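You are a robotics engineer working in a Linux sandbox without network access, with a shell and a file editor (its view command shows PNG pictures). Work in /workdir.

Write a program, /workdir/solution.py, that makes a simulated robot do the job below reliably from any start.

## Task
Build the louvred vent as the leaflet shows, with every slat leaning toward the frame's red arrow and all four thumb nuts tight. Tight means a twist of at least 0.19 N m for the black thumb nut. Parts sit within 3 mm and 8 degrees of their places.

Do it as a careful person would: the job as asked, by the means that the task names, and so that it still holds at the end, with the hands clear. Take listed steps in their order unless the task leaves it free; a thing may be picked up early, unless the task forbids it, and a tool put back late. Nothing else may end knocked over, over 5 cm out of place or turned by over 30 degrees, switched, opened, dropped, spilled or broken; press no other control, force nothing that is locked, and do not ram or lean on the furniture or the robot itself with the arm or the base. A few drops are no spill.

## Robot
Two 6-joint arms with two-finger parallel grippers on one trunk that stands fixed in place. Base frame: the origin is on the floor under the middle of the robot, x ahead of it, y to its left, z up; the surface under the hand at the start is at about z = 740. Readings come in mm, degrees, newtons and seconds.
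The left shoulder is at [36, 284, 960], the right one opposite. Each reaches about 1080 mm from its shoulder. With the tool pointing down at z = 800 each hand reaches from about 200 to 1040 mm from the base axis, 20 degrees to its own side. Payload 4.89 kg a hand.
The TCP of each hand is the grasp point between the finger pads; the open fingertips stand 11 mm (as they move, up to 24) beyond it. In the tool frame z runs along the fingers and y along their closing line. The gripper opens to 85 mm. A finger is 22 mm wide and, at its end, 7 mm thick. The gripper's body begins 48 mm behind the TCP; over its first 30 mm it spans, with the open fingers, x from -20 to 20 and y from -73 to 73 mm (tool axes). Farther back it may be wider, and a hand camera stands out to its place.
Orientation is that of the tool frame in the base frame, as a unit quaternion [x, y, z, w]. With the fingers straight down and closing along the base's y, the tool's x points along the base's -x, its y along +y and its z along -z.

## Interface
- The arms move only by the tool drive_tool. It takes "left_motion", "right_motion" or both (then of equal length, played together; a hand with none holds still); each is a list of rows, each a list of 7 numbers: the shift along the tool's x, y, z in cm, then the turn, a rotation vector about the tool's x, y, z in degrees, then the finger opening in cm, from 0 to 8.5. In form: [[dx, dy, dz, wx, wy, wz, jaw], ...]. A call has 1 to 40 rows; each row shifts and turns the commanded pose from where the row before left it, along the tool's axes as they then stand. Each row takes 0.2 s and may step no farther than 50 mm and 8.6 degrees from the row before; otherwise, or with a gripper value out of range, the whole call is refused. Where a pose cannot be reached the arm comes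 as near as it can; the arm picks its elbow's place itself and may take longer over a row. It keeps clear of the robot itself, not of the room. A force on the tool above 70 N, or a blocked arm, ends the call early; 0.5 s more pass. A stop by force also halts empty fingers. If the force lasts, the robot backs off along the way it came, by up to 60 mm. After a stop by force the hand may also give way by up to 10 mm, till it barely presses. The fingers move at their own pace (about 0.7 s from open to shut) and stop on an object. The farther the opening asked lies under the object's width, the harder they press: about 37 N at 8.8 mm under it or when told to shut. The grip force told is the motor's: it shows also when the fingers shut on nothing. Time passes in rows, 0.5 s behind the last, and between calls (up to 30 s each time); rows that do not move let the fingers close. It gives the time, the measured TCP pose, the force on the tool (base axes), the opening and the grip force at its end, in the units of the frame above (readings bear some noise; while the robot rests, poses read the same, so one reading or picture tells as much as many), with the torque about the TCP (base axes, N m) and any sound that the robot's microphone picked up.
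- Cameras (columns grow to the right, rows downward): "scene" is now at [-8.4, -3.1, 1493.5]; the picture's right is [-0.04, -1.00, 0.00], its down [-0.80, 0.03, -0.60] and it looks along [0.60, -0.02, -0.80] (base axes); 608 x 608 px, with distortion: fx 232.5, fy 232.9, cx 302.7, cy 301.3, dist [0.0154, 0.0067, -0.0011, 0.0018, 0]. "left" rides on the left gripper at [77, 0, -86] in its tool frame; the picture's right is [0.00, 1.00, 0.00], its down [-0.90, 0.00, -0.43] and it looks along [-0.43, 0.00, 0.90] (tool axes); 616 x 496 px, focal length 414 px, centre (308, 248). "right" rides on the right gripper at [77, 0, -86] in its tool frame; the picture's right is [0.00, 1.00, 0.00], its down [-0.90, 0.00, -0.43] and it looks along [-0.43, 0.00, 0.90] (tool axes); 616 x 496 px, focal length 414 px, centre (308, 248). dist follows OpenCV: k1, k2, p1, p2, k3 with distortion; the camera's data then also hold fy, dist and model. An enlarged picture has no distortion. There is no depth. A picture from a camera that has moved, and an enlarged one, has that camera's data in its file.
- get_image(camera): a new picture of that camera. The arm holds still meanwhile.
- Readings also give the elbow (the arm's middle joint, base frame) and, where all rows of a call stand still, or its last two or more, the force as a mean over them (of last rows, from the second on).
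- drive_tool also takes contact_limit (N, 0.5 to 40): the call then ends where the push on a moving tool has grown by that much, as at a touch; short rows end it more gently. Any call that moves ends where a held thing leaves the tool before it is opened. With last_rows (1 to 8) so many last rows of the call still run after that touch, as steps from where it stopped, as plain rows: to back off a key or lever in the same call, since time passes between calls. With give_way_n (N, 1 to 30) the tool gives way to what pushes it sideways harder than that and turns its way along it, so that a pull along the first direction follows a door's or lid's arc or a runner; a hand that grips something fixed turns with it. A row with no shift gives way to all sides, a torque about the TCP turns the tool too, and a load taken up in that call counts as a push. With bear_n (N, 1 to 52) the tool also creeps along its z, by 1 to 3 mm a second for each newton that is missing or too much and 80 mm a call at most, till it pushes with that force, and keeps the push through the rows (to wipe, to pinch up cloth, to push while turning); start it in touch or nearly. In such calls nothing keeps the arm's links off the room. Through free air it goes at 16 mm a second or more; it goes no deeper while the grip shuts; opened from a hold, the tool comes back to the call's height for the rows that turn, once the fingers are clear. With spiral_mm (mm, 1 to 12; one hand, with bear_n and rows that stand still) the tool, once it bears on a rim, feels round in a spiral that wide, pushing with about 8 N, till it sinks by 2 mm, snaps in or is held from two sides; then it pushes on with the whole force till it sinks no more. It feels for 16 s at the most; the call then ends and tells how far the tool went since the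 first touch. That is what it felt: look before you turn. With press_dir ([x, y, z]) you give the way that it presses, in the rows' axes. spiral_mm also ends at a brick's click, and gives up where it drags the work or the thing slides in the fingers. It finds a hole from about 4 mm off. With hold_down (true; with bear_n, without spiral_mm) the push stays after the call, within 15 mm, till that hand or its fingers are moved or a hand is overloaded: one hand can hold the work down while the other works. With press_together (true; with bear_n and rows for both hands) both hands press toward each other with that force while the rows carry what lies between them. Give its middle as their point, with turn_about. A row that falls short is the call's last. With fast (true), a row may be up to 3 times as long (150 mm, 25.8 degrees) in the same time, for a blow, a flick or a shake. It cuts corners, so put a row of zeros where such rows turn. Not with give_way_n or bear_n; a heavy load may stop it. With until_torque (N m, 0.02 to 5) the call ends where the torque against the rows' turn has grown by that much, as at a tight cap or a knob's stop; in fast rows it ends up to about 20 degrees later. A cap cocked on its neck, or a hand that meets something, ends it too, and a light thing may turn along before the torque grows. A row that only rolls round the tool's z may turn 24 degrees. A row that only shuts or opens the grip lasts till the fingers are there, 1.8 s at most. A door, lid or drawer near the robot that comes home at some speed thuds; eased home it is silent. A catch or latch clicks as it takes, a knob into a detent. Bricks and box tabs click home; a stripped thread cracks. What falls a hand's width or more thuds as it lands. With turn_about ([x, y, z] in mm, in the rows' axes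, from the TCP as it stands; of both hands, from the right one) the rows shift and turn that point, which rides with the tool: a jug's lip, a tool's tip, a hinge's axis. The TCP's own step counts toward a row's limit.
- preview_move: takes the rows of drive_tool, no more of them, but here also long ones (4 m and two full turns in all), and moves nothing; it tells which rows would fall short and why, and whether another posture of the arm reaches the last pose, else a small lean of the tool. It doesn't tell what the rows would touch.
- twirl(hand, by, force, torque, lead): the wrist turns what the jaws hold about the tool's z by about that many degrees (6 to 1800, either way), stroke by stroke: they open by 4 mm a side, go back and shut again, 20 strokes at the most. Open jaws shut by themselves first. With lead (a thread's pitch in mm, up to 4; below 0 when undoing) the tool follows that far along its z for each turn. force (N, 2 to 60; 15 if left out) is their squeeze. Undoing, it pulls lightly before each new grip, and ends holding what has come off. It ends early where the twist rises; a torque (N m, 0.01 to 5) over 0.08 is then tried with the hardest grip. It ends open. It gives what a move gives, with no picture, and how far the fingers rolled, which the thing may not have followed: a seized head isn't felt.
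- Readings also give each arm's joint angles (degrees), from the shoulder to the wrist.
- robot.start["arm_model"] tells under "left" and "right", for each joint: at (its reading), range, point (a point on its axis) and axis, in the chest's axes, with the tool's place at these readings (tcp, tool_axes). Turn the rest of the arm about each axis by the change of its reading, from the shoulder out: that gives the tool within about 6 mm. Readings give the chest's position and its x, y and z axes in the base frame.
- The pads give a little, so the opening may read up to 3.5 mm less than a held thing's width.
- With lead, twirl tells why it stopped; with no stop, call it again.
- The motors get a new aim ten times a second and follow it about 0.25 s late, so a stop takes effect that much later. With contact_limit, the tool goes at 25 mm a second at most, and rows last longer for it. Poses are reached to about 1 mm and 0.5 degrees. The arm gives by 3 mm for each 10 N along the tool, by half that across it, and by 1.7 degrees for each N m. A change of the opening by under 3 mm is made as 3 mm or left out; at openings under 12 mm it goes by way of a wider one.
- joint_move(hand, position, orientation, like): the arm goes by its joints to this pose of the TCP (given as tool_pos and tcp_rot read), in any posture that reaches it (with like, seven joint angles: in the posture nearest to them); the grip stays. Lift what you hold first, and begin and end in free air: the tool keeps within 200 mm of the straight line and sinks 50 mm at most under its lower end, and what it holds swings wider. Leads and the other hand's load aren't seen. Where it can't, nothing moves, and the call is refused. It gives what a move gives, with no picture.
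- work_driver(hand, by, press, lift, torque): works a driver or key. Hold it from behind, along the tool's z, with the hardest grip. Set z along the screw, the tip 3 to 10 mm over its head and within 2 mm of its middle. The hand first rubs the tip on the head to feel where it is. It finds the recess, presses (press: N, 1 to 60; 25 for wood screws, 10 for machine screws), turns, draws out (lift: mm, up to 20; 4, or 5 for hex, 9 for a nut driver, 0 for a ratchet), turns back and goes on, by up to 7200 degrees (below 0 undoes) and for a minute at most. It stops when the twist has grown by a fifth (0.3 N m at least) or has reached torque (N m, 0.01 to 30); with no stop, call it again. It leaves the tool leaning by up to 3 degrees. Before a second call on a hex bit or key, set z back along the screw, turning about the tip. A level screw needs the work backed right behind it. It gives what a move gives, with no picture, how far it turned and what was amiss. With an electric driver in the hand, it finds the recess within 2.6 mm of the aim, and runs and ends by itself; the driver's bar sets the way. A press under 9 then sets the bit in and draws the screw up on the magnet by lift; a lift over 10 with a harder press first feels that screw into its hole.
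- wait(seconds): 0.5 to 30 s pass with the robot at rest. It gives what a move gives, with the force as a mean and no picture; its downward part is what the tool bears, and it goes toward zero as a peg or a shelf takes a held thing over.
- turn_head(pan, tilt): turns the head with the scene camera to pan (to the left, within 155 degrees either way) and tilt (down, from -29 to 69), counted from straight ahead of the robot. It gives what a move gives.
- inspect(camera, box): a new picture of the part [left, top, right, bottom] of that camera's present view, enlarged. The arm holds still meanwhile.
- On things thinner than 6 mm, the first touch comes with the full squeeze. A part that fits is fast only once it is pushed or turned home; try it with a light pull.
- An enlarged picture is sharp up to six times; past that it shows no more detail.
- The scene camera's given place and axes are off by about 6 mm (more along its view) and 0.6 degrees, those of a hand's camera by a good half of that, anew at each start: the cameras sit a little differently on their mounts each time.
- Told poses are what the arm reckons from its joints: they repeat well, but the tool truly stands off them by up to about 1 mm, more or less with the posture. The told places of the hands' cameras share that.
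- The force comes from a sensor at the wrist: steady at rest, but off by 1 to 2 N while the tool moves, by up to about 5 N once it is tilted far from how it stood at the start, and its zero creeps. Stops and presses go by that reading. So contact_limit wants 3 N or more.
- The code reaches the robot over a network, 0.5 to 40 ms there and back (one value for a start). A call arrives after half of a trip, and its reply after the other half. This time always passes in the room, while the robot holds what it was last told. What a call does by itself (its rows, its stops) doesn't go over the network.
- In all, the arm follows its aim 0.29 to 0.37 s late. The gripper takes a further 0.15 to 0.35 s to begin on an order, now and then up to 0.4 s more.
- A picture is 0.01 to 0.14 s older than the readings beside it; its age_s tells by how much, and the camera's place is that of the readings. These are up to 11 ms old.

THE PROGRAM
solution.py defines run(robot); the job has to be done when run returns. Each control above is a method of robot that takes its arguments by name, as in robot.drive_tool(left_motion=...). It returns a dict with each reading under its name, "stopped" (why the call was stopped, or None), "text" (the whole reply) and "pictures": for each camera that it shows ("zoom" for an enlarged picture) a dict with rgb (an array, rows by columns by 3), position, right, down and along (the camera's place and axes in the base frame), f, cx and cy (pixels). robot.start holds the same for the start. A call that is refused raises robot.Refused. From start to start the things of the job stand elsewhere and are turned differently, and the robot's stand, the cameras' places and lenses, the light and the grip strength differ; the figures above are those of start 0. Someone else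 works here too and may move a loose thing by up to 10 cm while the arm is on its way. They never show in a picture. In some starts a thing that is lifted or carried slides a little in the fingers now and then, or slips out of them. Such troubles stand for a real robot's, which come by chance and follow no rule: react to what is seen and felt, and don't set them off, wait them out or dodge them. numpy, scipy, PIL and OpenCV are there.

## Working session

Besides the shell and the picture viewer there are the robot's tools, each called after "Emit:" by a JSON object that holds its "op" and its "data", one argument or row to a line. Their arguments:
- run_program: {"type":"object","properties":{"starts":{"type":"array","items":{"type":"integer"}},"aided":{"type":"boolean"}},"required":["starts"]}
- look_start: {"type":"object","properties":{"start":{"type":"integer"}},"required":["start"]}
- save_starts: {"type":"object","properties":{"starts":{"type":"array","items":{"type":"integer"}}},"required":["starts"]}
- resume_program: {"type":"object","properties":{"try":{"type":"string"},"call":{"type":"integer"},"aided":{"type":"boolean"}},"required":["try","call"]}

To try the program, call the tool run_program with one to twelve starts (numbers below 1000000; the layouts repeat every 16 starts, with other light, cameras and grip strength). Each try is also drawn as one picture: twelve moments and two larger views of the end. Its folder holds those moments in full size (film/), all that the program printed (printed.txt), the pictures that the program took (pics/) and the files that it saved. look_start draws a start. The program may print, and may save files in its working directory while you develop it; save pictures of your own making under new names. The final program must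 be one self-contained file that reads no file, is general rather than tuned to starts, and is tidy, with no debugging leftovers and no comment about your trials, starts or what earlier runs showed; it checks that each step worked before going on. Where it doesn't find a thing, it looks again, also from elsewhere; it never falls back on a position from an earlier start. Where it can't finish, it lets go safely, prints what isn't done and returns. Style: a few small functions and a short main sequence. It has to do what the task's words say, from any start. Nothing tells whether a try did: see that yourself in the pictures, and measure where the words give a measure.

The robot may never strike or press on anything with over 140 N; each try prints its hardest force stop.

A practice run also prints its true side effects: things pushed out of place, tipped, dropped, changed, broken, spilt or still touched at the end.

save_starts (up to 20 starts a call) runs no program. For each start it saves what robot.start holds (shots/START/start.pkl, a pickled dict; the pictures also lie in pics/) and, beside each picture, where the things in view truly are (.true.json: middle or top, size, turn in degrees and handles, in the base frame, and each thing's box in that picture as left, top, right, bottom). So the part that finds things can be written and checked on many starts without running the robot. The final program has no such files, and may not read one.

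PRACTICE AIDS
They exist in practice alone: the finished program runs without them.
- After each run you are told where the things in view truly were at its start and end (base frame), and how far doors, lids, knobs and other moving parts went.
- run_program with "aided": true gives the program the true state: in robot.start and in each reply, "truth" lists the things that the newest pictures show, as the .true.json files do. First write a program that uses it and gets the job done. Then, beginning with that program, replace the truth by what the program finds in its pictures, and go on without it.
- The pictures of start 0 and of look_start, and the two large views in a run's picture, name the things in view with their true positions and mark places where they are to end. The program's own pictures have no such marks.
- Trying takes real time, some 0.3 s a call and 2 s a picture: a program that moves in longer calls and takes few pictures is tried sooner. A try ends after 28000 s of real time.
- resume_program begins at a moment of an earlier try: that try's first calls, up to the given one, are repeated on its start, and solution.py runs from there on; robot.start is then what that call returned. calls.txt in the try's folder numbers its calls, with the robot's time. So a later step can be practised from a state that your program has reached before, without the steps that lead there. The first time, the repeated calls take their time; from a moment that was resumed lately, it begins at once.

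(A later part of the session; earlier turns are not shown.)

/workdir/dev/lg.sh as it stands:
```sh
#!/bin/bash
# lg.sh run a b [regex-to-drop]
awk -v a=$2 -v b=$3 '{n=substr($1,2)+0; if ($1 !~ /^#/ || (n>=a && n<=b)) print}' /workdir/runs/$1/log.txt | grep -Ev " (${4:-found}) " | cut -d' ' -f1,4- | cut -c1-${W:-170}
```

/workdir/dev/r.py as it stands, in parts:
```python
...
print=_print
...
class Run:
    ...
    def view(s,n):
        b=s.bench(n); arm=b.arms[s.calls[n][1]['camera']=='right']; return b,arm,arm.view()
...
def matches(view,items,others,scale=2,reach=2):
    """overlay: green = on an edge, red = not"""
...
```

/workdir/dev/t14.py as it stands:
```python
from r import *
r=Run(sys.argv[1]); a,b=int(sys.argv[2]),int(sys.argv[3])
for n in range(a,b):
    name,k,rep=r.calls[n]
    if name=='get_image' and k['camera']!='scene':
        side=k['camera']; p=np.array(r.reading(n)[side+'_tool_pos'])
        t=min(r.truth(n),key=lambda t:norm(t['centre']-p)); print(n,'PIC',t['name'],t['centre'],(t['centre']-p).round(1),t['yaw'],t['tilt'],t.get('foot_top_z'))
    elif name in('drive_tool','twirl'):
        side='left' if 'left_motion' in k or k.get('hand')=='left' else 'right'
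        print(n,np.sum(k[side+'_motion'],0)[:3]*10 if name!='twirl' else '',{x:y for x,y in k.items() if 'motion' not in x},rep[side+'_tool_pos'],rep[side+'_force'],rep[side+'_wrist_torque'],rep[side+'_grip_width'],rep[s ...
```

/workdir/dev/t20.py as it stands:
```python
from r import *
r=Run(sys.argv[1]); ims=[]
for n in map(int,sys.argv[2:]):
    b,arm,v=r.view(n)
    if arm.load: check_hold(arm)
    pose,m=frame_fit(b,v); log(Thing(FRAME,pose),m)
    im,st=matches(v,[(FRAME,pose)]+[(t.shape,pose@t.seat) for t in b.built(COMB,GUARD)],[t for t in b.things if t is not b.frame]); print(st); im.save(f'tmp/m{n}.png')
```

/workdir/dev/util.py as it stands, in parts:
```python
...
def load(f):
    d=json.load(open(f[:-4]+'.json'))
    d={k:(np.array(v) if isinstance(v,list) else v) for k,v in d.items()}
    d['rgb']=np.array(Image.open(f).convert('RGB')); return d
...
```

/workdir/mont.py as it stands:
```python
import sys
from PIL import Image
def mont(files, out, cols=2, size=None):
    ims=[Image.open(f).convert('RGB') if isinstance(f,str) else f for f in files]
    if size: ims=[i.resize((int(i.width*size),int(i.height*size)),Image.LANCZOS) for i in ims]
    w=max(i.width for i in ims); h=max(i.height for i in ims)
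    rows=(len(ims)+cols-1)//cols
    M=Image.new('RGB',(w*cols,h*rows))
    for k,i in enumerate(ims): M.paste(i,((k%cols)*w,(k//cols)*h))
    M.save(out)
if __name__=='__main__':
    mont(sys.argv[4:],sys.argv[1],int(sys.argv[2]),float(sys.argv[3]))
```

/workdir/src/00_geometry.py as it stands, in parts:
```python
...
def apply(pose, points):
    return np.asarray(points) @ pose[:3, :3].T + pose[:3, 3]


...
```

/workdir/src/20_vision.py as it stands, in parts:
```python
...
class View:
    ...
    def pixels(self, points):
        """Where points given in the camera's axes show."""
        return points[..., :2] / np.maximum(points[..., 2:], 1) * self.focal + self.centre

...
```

```bash
cd /workdir && for s in 0 2 5 7 8 10 11; do echo "== $s"; awk '/=====/{k=$5} /lowered/{printf "%s%s:%.0f ", $1, substr(k,1,3), $7} END{print ""}' runs/016_start$s/log.txt; awk '/=====/{k=$5} / hold /{ if (($5*$5+$7*$7>6)||($9*$9>9)) printf "%s %s x%s z%s p%s | ", $1,k,$5,$7,$9} END{print ""}' runs/016_start$s/log.txt; done; W=150 dev/lg.sh 016_start0 498 592 "found|plan|stopped|gripped|lifted|at grip"; cat runs/016_start*/log.txt | awk '/ inspect /{m[$5]=m[$5]" "$NF} END{for(k in m) print k, m[k]}'
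```

```text
== 0
#59com:-2 #80com:-1 #112sla:-1 #133sla:-1 #154sla:1 #177sla:-0 #198sla:-1 #220sla:-1 #241sla:-1 #261sla:-1 #291sla:0 #321sle:-1 #344sle:0 #368sle:-1 #390sle:-1 #412gua:0 #432nut:-0 #454nut:-1 #474nut:-1 #494nut:-1 
#192 slat x0.0 z2.6 p-0.0 | #255 slat x-4.0 z-0.0 p0.0 | #426 nut x-0.1 z1.1 p4.2 | #446 nut x-0.2 z-0.1 p3.3 | #468 nut x-0.1 z0.8 p4.2 | #488 nut x-0.2 z0.5 p3.7 | 
== 2
#80com:-1 #101com:-1 #131sla:0 #152sla:-0 #175sla:-0 #197sla:-0 #219sla:-0 #263sla:-0 #284sla:-0 #304sla:-1 #333sle:46 #340sle:-0 #362sle:-0 #383sle:0 #406sle:0 #428gua:0 #449nut:-1 #469nut:-2 #491nut:-1 
#278 slat x-0.9 z-0.0 p-3.1 | #354 sleeve x-0.7 z0.4 p-3.9 | #423 guard x-0.0 z5.9 p0.0 | #444 nut x-1.0 z0.0 p3.2 | #486 nut x-0.2 z0.7 p3.2 | 
== 5
#60com:-1 #81com:-1 #112sla:-0 #135sla:-0 #156sla:0 #177sla:1 #200sla:1 #221sla:-1 #244sla:-1 #264sla:-1 #295sle:-0 #316sle:-1 

== 7
#58com:-1 #97com:-1 #129sla:-0 #151sla:1 #173sla:-1 #196sla:-0 #218sla:-1 #239sla:-1 #260sla:-2 #290sla:-0 #310sla:-1 #340sle:36 #347sle:-0 #369sle:-0 #391sle:-0 #413sle:0 #435gua:-1 #456nut:-2 #476nut:-2 #497nut:-3 
#254 slat x4.4 z-3.2 p0.0 | #306 slat x0.0 z0.0 p-3.9 | #470 nut x-0.1 z0.8 p4.2 | #493 nut x0.6 z-3.3 p2.1 | 
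== 8
#58com:-1 #100com:-1 #131sla:-0 #152sla:-1 #173sla:-1 #194sla:-1 #215sla:0 #237sla:1 #258sla:1 #284sla:-1 
#232 slat x0.0 z-0.0 p-4.8 | #279 slat x-0.0 z-4.4 p0.0 | 
== 10
#60com:-0 #82com:-0 #144sla:1 #165sla:-0 #186sla:-0 #208sla:-0 #229sla:0 
#181 slat x-0.0 z3.3 p-0.0 | 
== 11
#59com:-0 #81com:-1 #113sla:0 #134sla:0 #155sla:-0 #175sla:-1 #196sla:-1 #217sla:1 #237sla:0 #264sla:-1 

#498 frame -0.5 -0.2 0.0 -0.0 0.0 0.0 0.41 frame [ 744.4 -104.6  740. ] yaw -92.7 tilt 0.0 pitch -0.0 (true [-0.4 -1.4 -0. ] y-93 t0)
#498 seat [ 0.09 -0.45 -0.64] [ 0.03 -0.01 -0.  ] 0.80 nut [806.8  -3.5 805.4] yaw -92.7 tilt -0.0 pitch 0.0
#500 nut nut [ 681.3 -205.8  806. ] yaw -92.7 tilt 0.0 pitch -0.0 0.77
#505 twirl [ 681.6 -206.   822.8] 1060.00 None 38.4
#506 twirl [ 680.8 -205.8  820.7] 900.00 None 38.1
#507 twirl [ 680.8 -205.8  820.2] 240.00 the twist at the wrist rose to the torque asked for 38.1
#511 frame 0.1 -3.1 0.0 0.0 0.0 -0.1 0.34 frame [ 741.3 -104.5  740. ] yaw -92.8 tilt 0.0 pitch -0.0 (true [ 2.7 -0.5 -0. ] y-93 t0)
#511 PRINT Looking again: the frame is not where it was
#520 overview frame 0.48
#520 survey leaflet:1 frame:1 guard:0 pin plate:1 rack:1 comb:0 slat:0 nut:0 sleeve:0
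#522 nut nut [ 680.9 -205.7  800. ] yaw -92.7 tilt 0.0 pitch -0.0 (true [ 0.1 -1.3 -0. ] y-5 t0) 0.76
#527 twirl [ 681.1 -205.9  819.7] 8.00 the twist at the wrist rose to the torque asked for 37.2
#531 frame 0.2 -2.9 0.0 0.0 -0.0 -0.1 0.37 frame [ 741.5 -104.6  740. ] yaw -92.8 tilt 0.0 pitch -0.0 (true [ 2.5 -0.4 -0. ] y-93 t0)
#531 seat [-0.05  2.14  0.67] [-0.01 -0.    0.  ] 0.80 nut [ 680.7 -205.7  800.7] yaw -92.8 tilt 0.0 pitch -0.0 (true [ 0.3 -0.3 -0.7] y-29 t0)
#533 nut nut [ 796.7 -211.3  806. ] yaw -92.8 tilt 0.0 pitch -0.0 (true [ 0.3 -0.7 -0. ] y144 t0) 0.79
#538 twirl [ 796.9 -211.   824. ] 1060.00 None 38.8
#539 twirl [ 796.7 -211.3  822.9] 900.00 None 38.8
#540 twirl [ 796.7 -211.5  822.5] 226.00 the twist at the wrist rose to the torque asked for 38.4
#544 frame -0.5 2.6 -0.0 -0.0 -0.0 0.0 0.49 frame [ 744.1 -104.3  740. ] yaw -92.8 tilt 0.0 pitch -0.0 (true [-0.1 -0.7 -0. ] y-93 t0)
#544 seat [-0.15 -0.3  -1.27] [ 0.03  0.01 -0.  ] 0.69 nut [ 796.7 -210.8  798.7] yaw -92.8 tilt 0.0 pitch 0.0 (true [ 0.3 -1.2  1.3] y113 t0)
#546 nut nut [806.5  -3.6 806. ] yaw -92.8 tilt 0.0 pitch -0.0 0.76
#551 twirl [806.3  -2.8 822.7] 1060.00 None 38.1
#552 twirl [807.2  -3.  819.5] 900.00 None 38.1
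#553 twirl [805.2  -3.5 819.1] 238.00 the twist at the wrist rose to the torque asked for 36.0
#557 frame -0.2 -0.5 0.0 0.0 0.0 0.0 0.51 frame [ 743.6 -104.   740. ] yaw -92.8 tilt 0.0 pitch -0.0 (true [-0.6 -1.  -0. ] y-93 t0)
#557 seat [ 0.26 -0.48 -0.13] [ 0.01  0.01 -0.  ] 0.76 nut [806.1  -3.2 799.9] yaw -92.8 tilt 0.0 pitch 0.0
#559 nut nut [690.3   2.5 806. ] yaw -92.8 tilt 0.0 pitch -0.0 0.68
#564 twirl [690.9   2.4 823.6] 1050.00 None 36.0
#565 twirl [690.1   2.  821.6] 900.00 None 36.0
#566 twirl [690.    1.9 822. ] 250.00 the twist at the wrist rose to the torque asked for 36.0
#570 frame 0.1 -0.4 0.0 0.0 -0.0 0.0 0.27 frame [ 743.2 -104.1  740. ] yaw -92.8 tilt 0.0 pitch -0.0 (true [-0.2 -0.9 -0. ] y-93 t0)
#570 PRINT Looking again: the frame is not where it was
#579 overview frame 0.49
#579 survey leaflet:1 frame:1 guard:0 pin plate:1 rack:1 comb:0 slat:0 nut:0 sleeve:0
#581 nut nut [690.1   1.5 800. ] yaw -92.8 tilt 0.0 pitch -0.0 (true [-0.1 -0.5 -0. ] y105 t0) 0.76
#587 twirl [690.6   1.2 820.2] 0.00 the twist at the wrist rose to the torque asked for 37.6
#591 frame 0.9 -2.7 0.0 0.0 0.0 0.1 0.37 frame [ 740.9 -104.8  740. ] yaw -92.7 tilt 0.0 pitch -0.0 (true [ 2.1 -0.2 -0. ] y-93 t0)
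#591 seat [0.01 1.82 1.01] [-0.02 -0.   -0.  ] 0.71 nut [689.6   1.7 801. ] yaw -92.7 tilt 0.0 pitch -0.0
#592 PRINT The vent is built and its nuts are tight.
#592 end
guard  0.77 0.83 0.78
slat  0.64 0.67 0.78 0.91 0.94 0.90 0.93 0.83 0.82 0.66 0.62 0.66 0.64 0.83 0.72 0.90 0.91 0.90 0.93 0.90 0.64 0.68 0.67 0.91 0.95 0.73 0.82 0.92 0.72 0.68 0.64 0.67 0.79 0.75 0.68 0.88 0.93 0.64 0.69 0.65 0.69 0.74 0.83 0.93 0.91 0.65 0.66 0.69 0.73 0.78 0.93 0.93 0.79 0.95 0.87 0.87 0.88 0.90 0.88 0.87 0.80 0.92
nut  0.87 0.87 0.88 0.67 0.93 0.87 0.88 0.73 0.72 0.73 0.73 0.70 0.91 0.90 0.79
comb  0.52 0.47 0.55 0.60 0.72 0.74 0.44 0.55 0.44 0.59 0.57 0.52 0.53 0.52 0.56 0.65 0.63 0.50 0.57 0.65
sleeve  0.74 0.73 0.74 0.71 0.81 0.71 0.73 0.78 0.87 0.82 0.13 0.87 0.79 0.90 0.83
```

```bash
cd /workdir && export OMP_NUM_THREADS=1; python dev/t20.py 016_start0 511 570 | cut -c1-150; python mont.py tmp/a.png 2 0.6 tmp/m511.png tmp/m570.png; python mont.py tmp/b.png 2 1 runs/016_start0/v0255_hold.jpg runs/016_start7/v0256_hold.jpg
```

```text
#511 0s c2 frame [ 741.3 -104.5  740. ] yaw -92.8 tilt 0.0 pitch -0.0 (true [ 2.7 -0.5 -0. ] y-93 t0) 0.34
['frame/bright 36 0.40', 'frame/red 2 0.00', 'frame/metal 1 0.02', 'comb/black 119 0.50', 'guard/grey 53 0.04', 'guard/metal 13 0.11']
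#570 0s c3 frame [ 743.2 -104.1  740. ] yaw -92.8 tilt 0.0 pitch -0.0 (true [-0.2 -0.9 -0. ] y-93 t0) 0.27
['frame/bright 34 0.84', 'comb/black 69 0.08', 'guard/grey 42 0.13']
```

View /workdir/tmp/a.png

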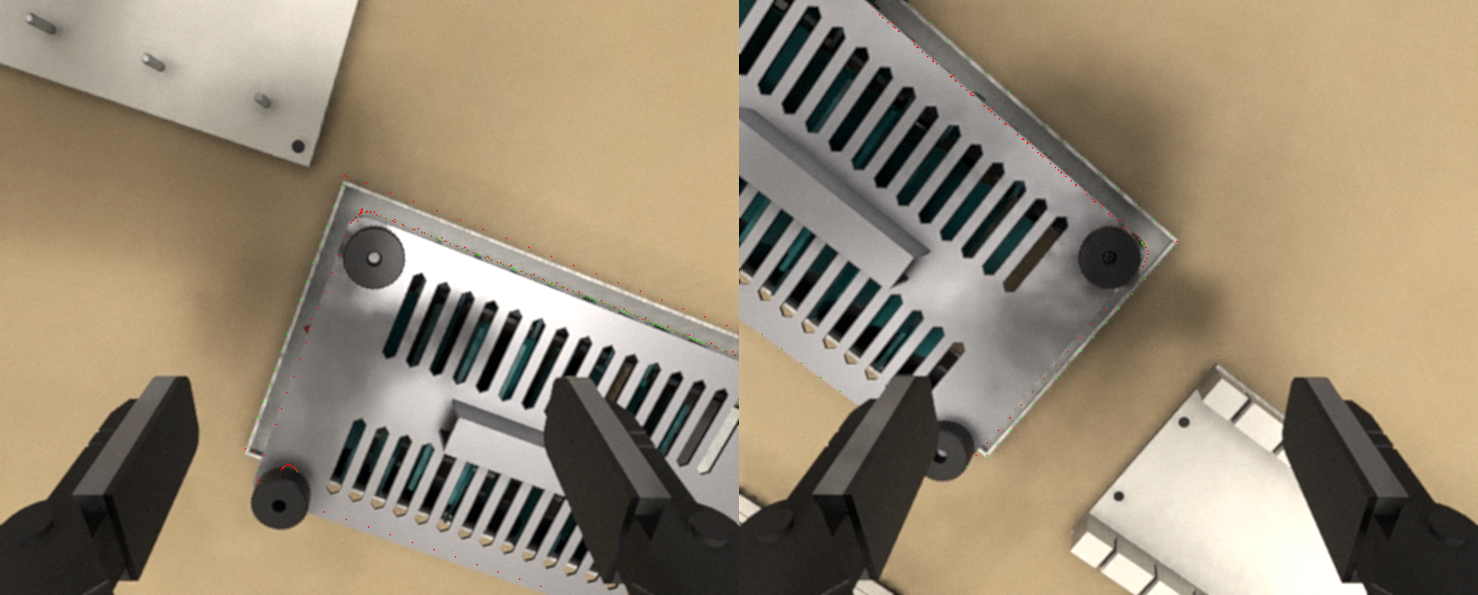

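View /workdir/tmp/b.png

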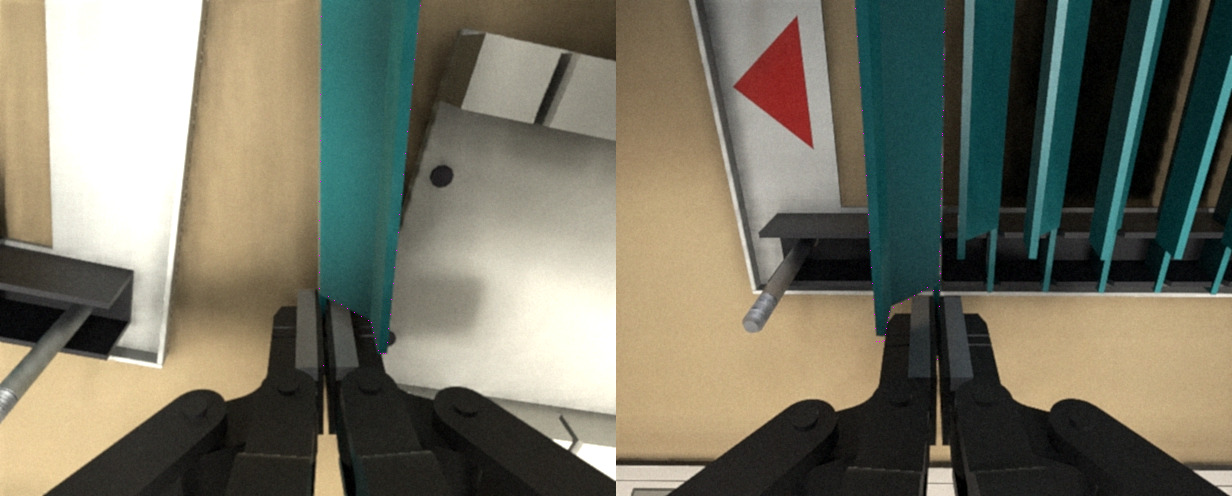

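```bash
cd /workdir && export OMP_NUM_THREADS=1; python dev/t14.py 016_start2 326 341 | cut -c1-200; W=150 dev/lg.sh 016_start7 328 347 "plan"; cat > dev/t23.py <<'EOF'
from r import *
ims=[]
for a in sys.argv[1:]:
    s,n=a.split(':'); r=Run(s); b,arm,v=r.view(int(n)); tool=v.blockers[0][1]
    im,st=matches(v,[(arm.load.shape,tool@arm.hold)],[],scale=3); print(st)
    c=v.pixels(apply(inv(v.camera),(tool@arm.hold)[:3,3]))*3; ims.append(im.crop((c[0]-200,c[1]-200,c[0]+200,c[1]+200)))
W=Image.new('RGB',(400*len(ims),400))
for i,m in enumerate(ims): W.paste(m,(i*400,0))
W.save('tmp/a.png')
EOF
python dev/t23.py 016_start0:426 016_start0:468 016_start7:470
```

```text
326 [ -0.11   0.03 -14.  ] {} [457.0, -333.1, 806.6] [0.2, 0.1, -0.2] [-0.01, 0.03, 0.0] 13.9 33.6  
327 PIC spacer sleeve [457.0, -333.0, 777.0] [  0.    0.1 -29.6] -98.0 0 [754.0, 800.0]
328 [129.98 338.49 -70.81] {} [641.2, 38.6, 877.5] [0.4, 0.3, 0.0] [-0.04, 0.09, 0.01] 13.9 33.9  
329 PIC spacer sleeve [641.0, 38.0, 847.0] [ -0.2  -0.6 -30.5] 160.0 0 [824.0, 870.0]
330 [-0.19  0.   16.1 ] {'contact_limit': 6} [641.4, 38.3, 861.5] [0.1, 0.1, 0.3] [-0.01, 0.04, 0.01] 13.9 33.8  
331 [-0.   -0.03 10.1 ] {'contact_limit': 4.1} [641.3, 38.1, 851.3] [-0.2, 0.3, 0.6] [-0.02, 0.01, 0.02] 13.9 33.9  
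332 [-0.02 -0.14 48.9 ] {'contact_limit': 5.5} [641.8, 38.0, 842.9] [-0.6, 0.2, 1.3] [-0.04, -0.02, 0.01] 13.9 34.0 stopped in row 5 (left hand): the force  
333 [0. 0. 0.] {'bear_n': 5, 'press_dir': [-0.0003103019237718301, -0.0028127367928994914, 0.9999959961042095]} [641.8, 38.2, 842.9] [-1.1, 0.6, 4.3] [-0.08, 0.02, 0.03] 13.9 33.8  
334 [ -0.09   0.11 -34.6 ] {} [641.1, 38.5, 874.5] [-0.3, 0.1, -0.5] [-0.02, -0.01, -0.01] 13.9 34.1  
335 PIC spacer sleeve [641.0, 38.0, 844.0] [ -0.1  -0.5 -30.5] 160.0 1 [821.0, 867.0]
336 [ 0.02  0.02 13.1 ] {'contact_limit': 6} [641.1, 38.2, 861.6] [0.2, -0.2, -0.4] [0.05, 0.05, 0.02] 13.9 33.6  
337 [ 0.02  0.04 10.2 ] {'contact_limit': 4.1} [641.3, 38.3, 852.0] [0.2, 0.7, -0.1] [-0.09, 0.05, 0.01] 13.9 34.0  
338 [ 0.09  0.2  49.6 ] {'contact_limit': 5.5} [641.2, 38.5, 802.0] [0.0, -0.2, 0.2] [0.03, 0.01, 0.03] 13.9 33.6  
339 [ 0.02  0.05 12.6 ] {'contact_limit': 4.0} [641.1, 38.3, 797.1] [0.3, -0.1, 0.6] [0.02, 0.09, 0.0] 13.9 33.8 stopped in row 9 (left hand): the force  
340 [0. 0. 0.] {'bear_n': 5, 'press_dir': [0.0018522773820347084, 0.004068216558600503, 0.9999900092913593]} [641.1, 38.3, 797.0] [-0.9, 0.7, 4.7] [0.01, 0.05, 0.0] 13.9 33.6  
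#330 at grip [-0.59  0.58  0.99] [ 0.6 -0.4  0.4]
#331 gripped 13.9 [ 0.4 -0.2  0.9]
#332 lifted 13.9 [ 0.7 -0.4  0.3] [ 0.04  0.1  -0.03]
#333 hold 0.0 -0.0 0.0 0.1 0.0 -0.0 0.83 0.83 TRUE [ 0.1  0.1 -0.4] tilt 0 height 46
#335 hold 0.0 0.1 -0.0 -0.3 0.0 -0.0 0.79 0.79 TRUE [ 0.3 -0.1 -0.2] tilt 0 height 46
#335 frame 0.1 -0.2 0.0 -0.0 -0.0 0.0 0.53 frame [ 637.3 -129.3  740. ] yaw -88.4 tilt -0.0 pitch -0.0 (true [-0.3  0.3  0. ] y-88 t0)
#339 stopped [577.4 -27.5 840.6] [ 0.8 -0.5 -0.3] 13.9 the force on the tool changed 
#340 lowered, short by 35.85 [ 1.2 -0.2  0.1] [0.   0.19 0.  ]
#342 hold 0.0 -0.0 -0.0 0.2 0.0 -0.0 0.77 0.77 TRUE [0.5 0.  0.3] tilt 1 height 47
#342 frame 0.2 0.3 0.0 -0.0 -0.0 0.0 0.50 frame [ 637.6 -129.5  740. ] yaw -88.4 tilt -0.0 pitch -0.0 (true [-0.6  0.5  0. ] y-88 t0)
#346 stopped [576.9 -27.7 795.1] [ 0.9 -0.7  0.9] 13.9 the force on the tool changed 
#347 lowered, short by -0.25 [-0.1 -0.1  5. ] [ 0.12  0.15 -0.01]
['nut/black 79 0.38', 'nut/dark 37 0.70']
['nut/black 56 0.48', 'nut/dark 37 0.75']
['nut/black 62 0.50', 'nut/dark 37 0.58']
```

View /workdir/tmp/a.png

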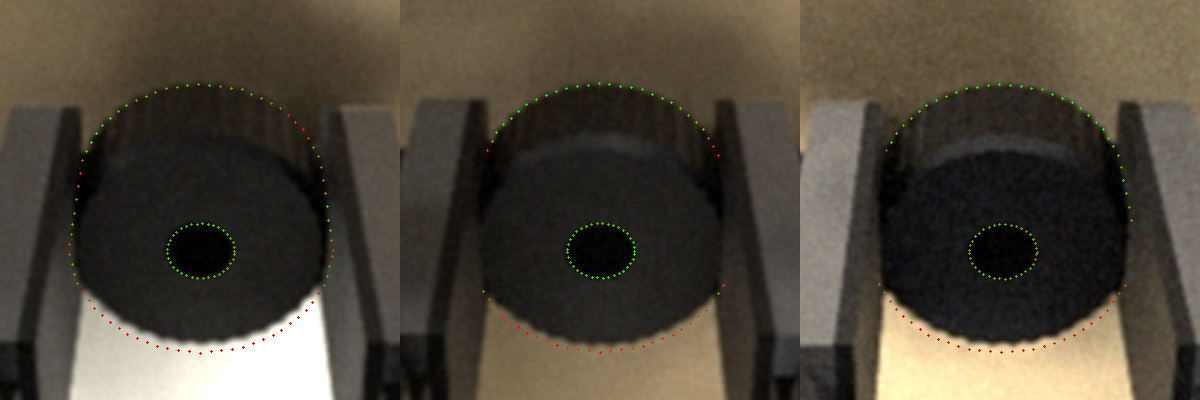

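```bash
cd /workdir && cp -r src tmp/src_v2 && cat runs/016_start*/log.txt | awk '/ plan /{e=($0 ~ /True\]\]/)} / gripped /{w=$5} / hold /{if(e){e=0; gsub(/[][]/," "); printf "w%s fit x%s z%s p%s true x%.1f z%.1f\n", w,$5,$7,$9,$5+$14,$7+$16}}' | paste - - -
```

```text
w2.0 fit x-0.7 z-0.0 p-0.0 true x0.2 z-0.6	w2.0 fit x0.0 z2.6 p-0.0 true x0.4 z1.8	w2.0 fit x-0.0 z1.2 p0.0 true x0.8 z-0.3
w2.0 fit x-0.0 z1.3 p0.0 true x0.5 z3.0	w2.0 fit x-4.0 z-0.0 p0.0 true x0.2 z-4.9	w2.0 fit x0.9 z-0.0 p0.0 true x0.0 z0.9
w2.0 fit x0.0 z1.5 p0.0 true x0.7 z1.7	w2.0 fit x-0.0 z-1.7 p0.0 true x0.1 z-1.4	w1.9 fit x-0.9 z-0.0 p-3.1 true x0.1 z-0.6
w1.9 fit x-0.0 z-0.4 p0.0 true x1.0 z-0.4	w1.9 fit x-0.0 z-0.7 p0.0 true x0.5 z-0.4	w1.9 fit x0.0 z-0.0 p0.0 true x0.6 z0.2
w1.9 fit x1.0 z0.0 p-0.0 true x0.8 z1.1	w2.0 fit x0.0 z0.0 p0.0 true x0.1 z1.3	w2.7 fit x4.4 z-3.2 p0.0 true x1.8 z1.5
w2.0 fit x-1.0 z0.8 p0.0 true x-0.1 z0.8	w2.0 fit x-0.0 z1.0 p0.0 true x0.5 z1.5	w2.0 fit x-0.0 z-4.4 p0.0 true x0.0 z-4.4
```

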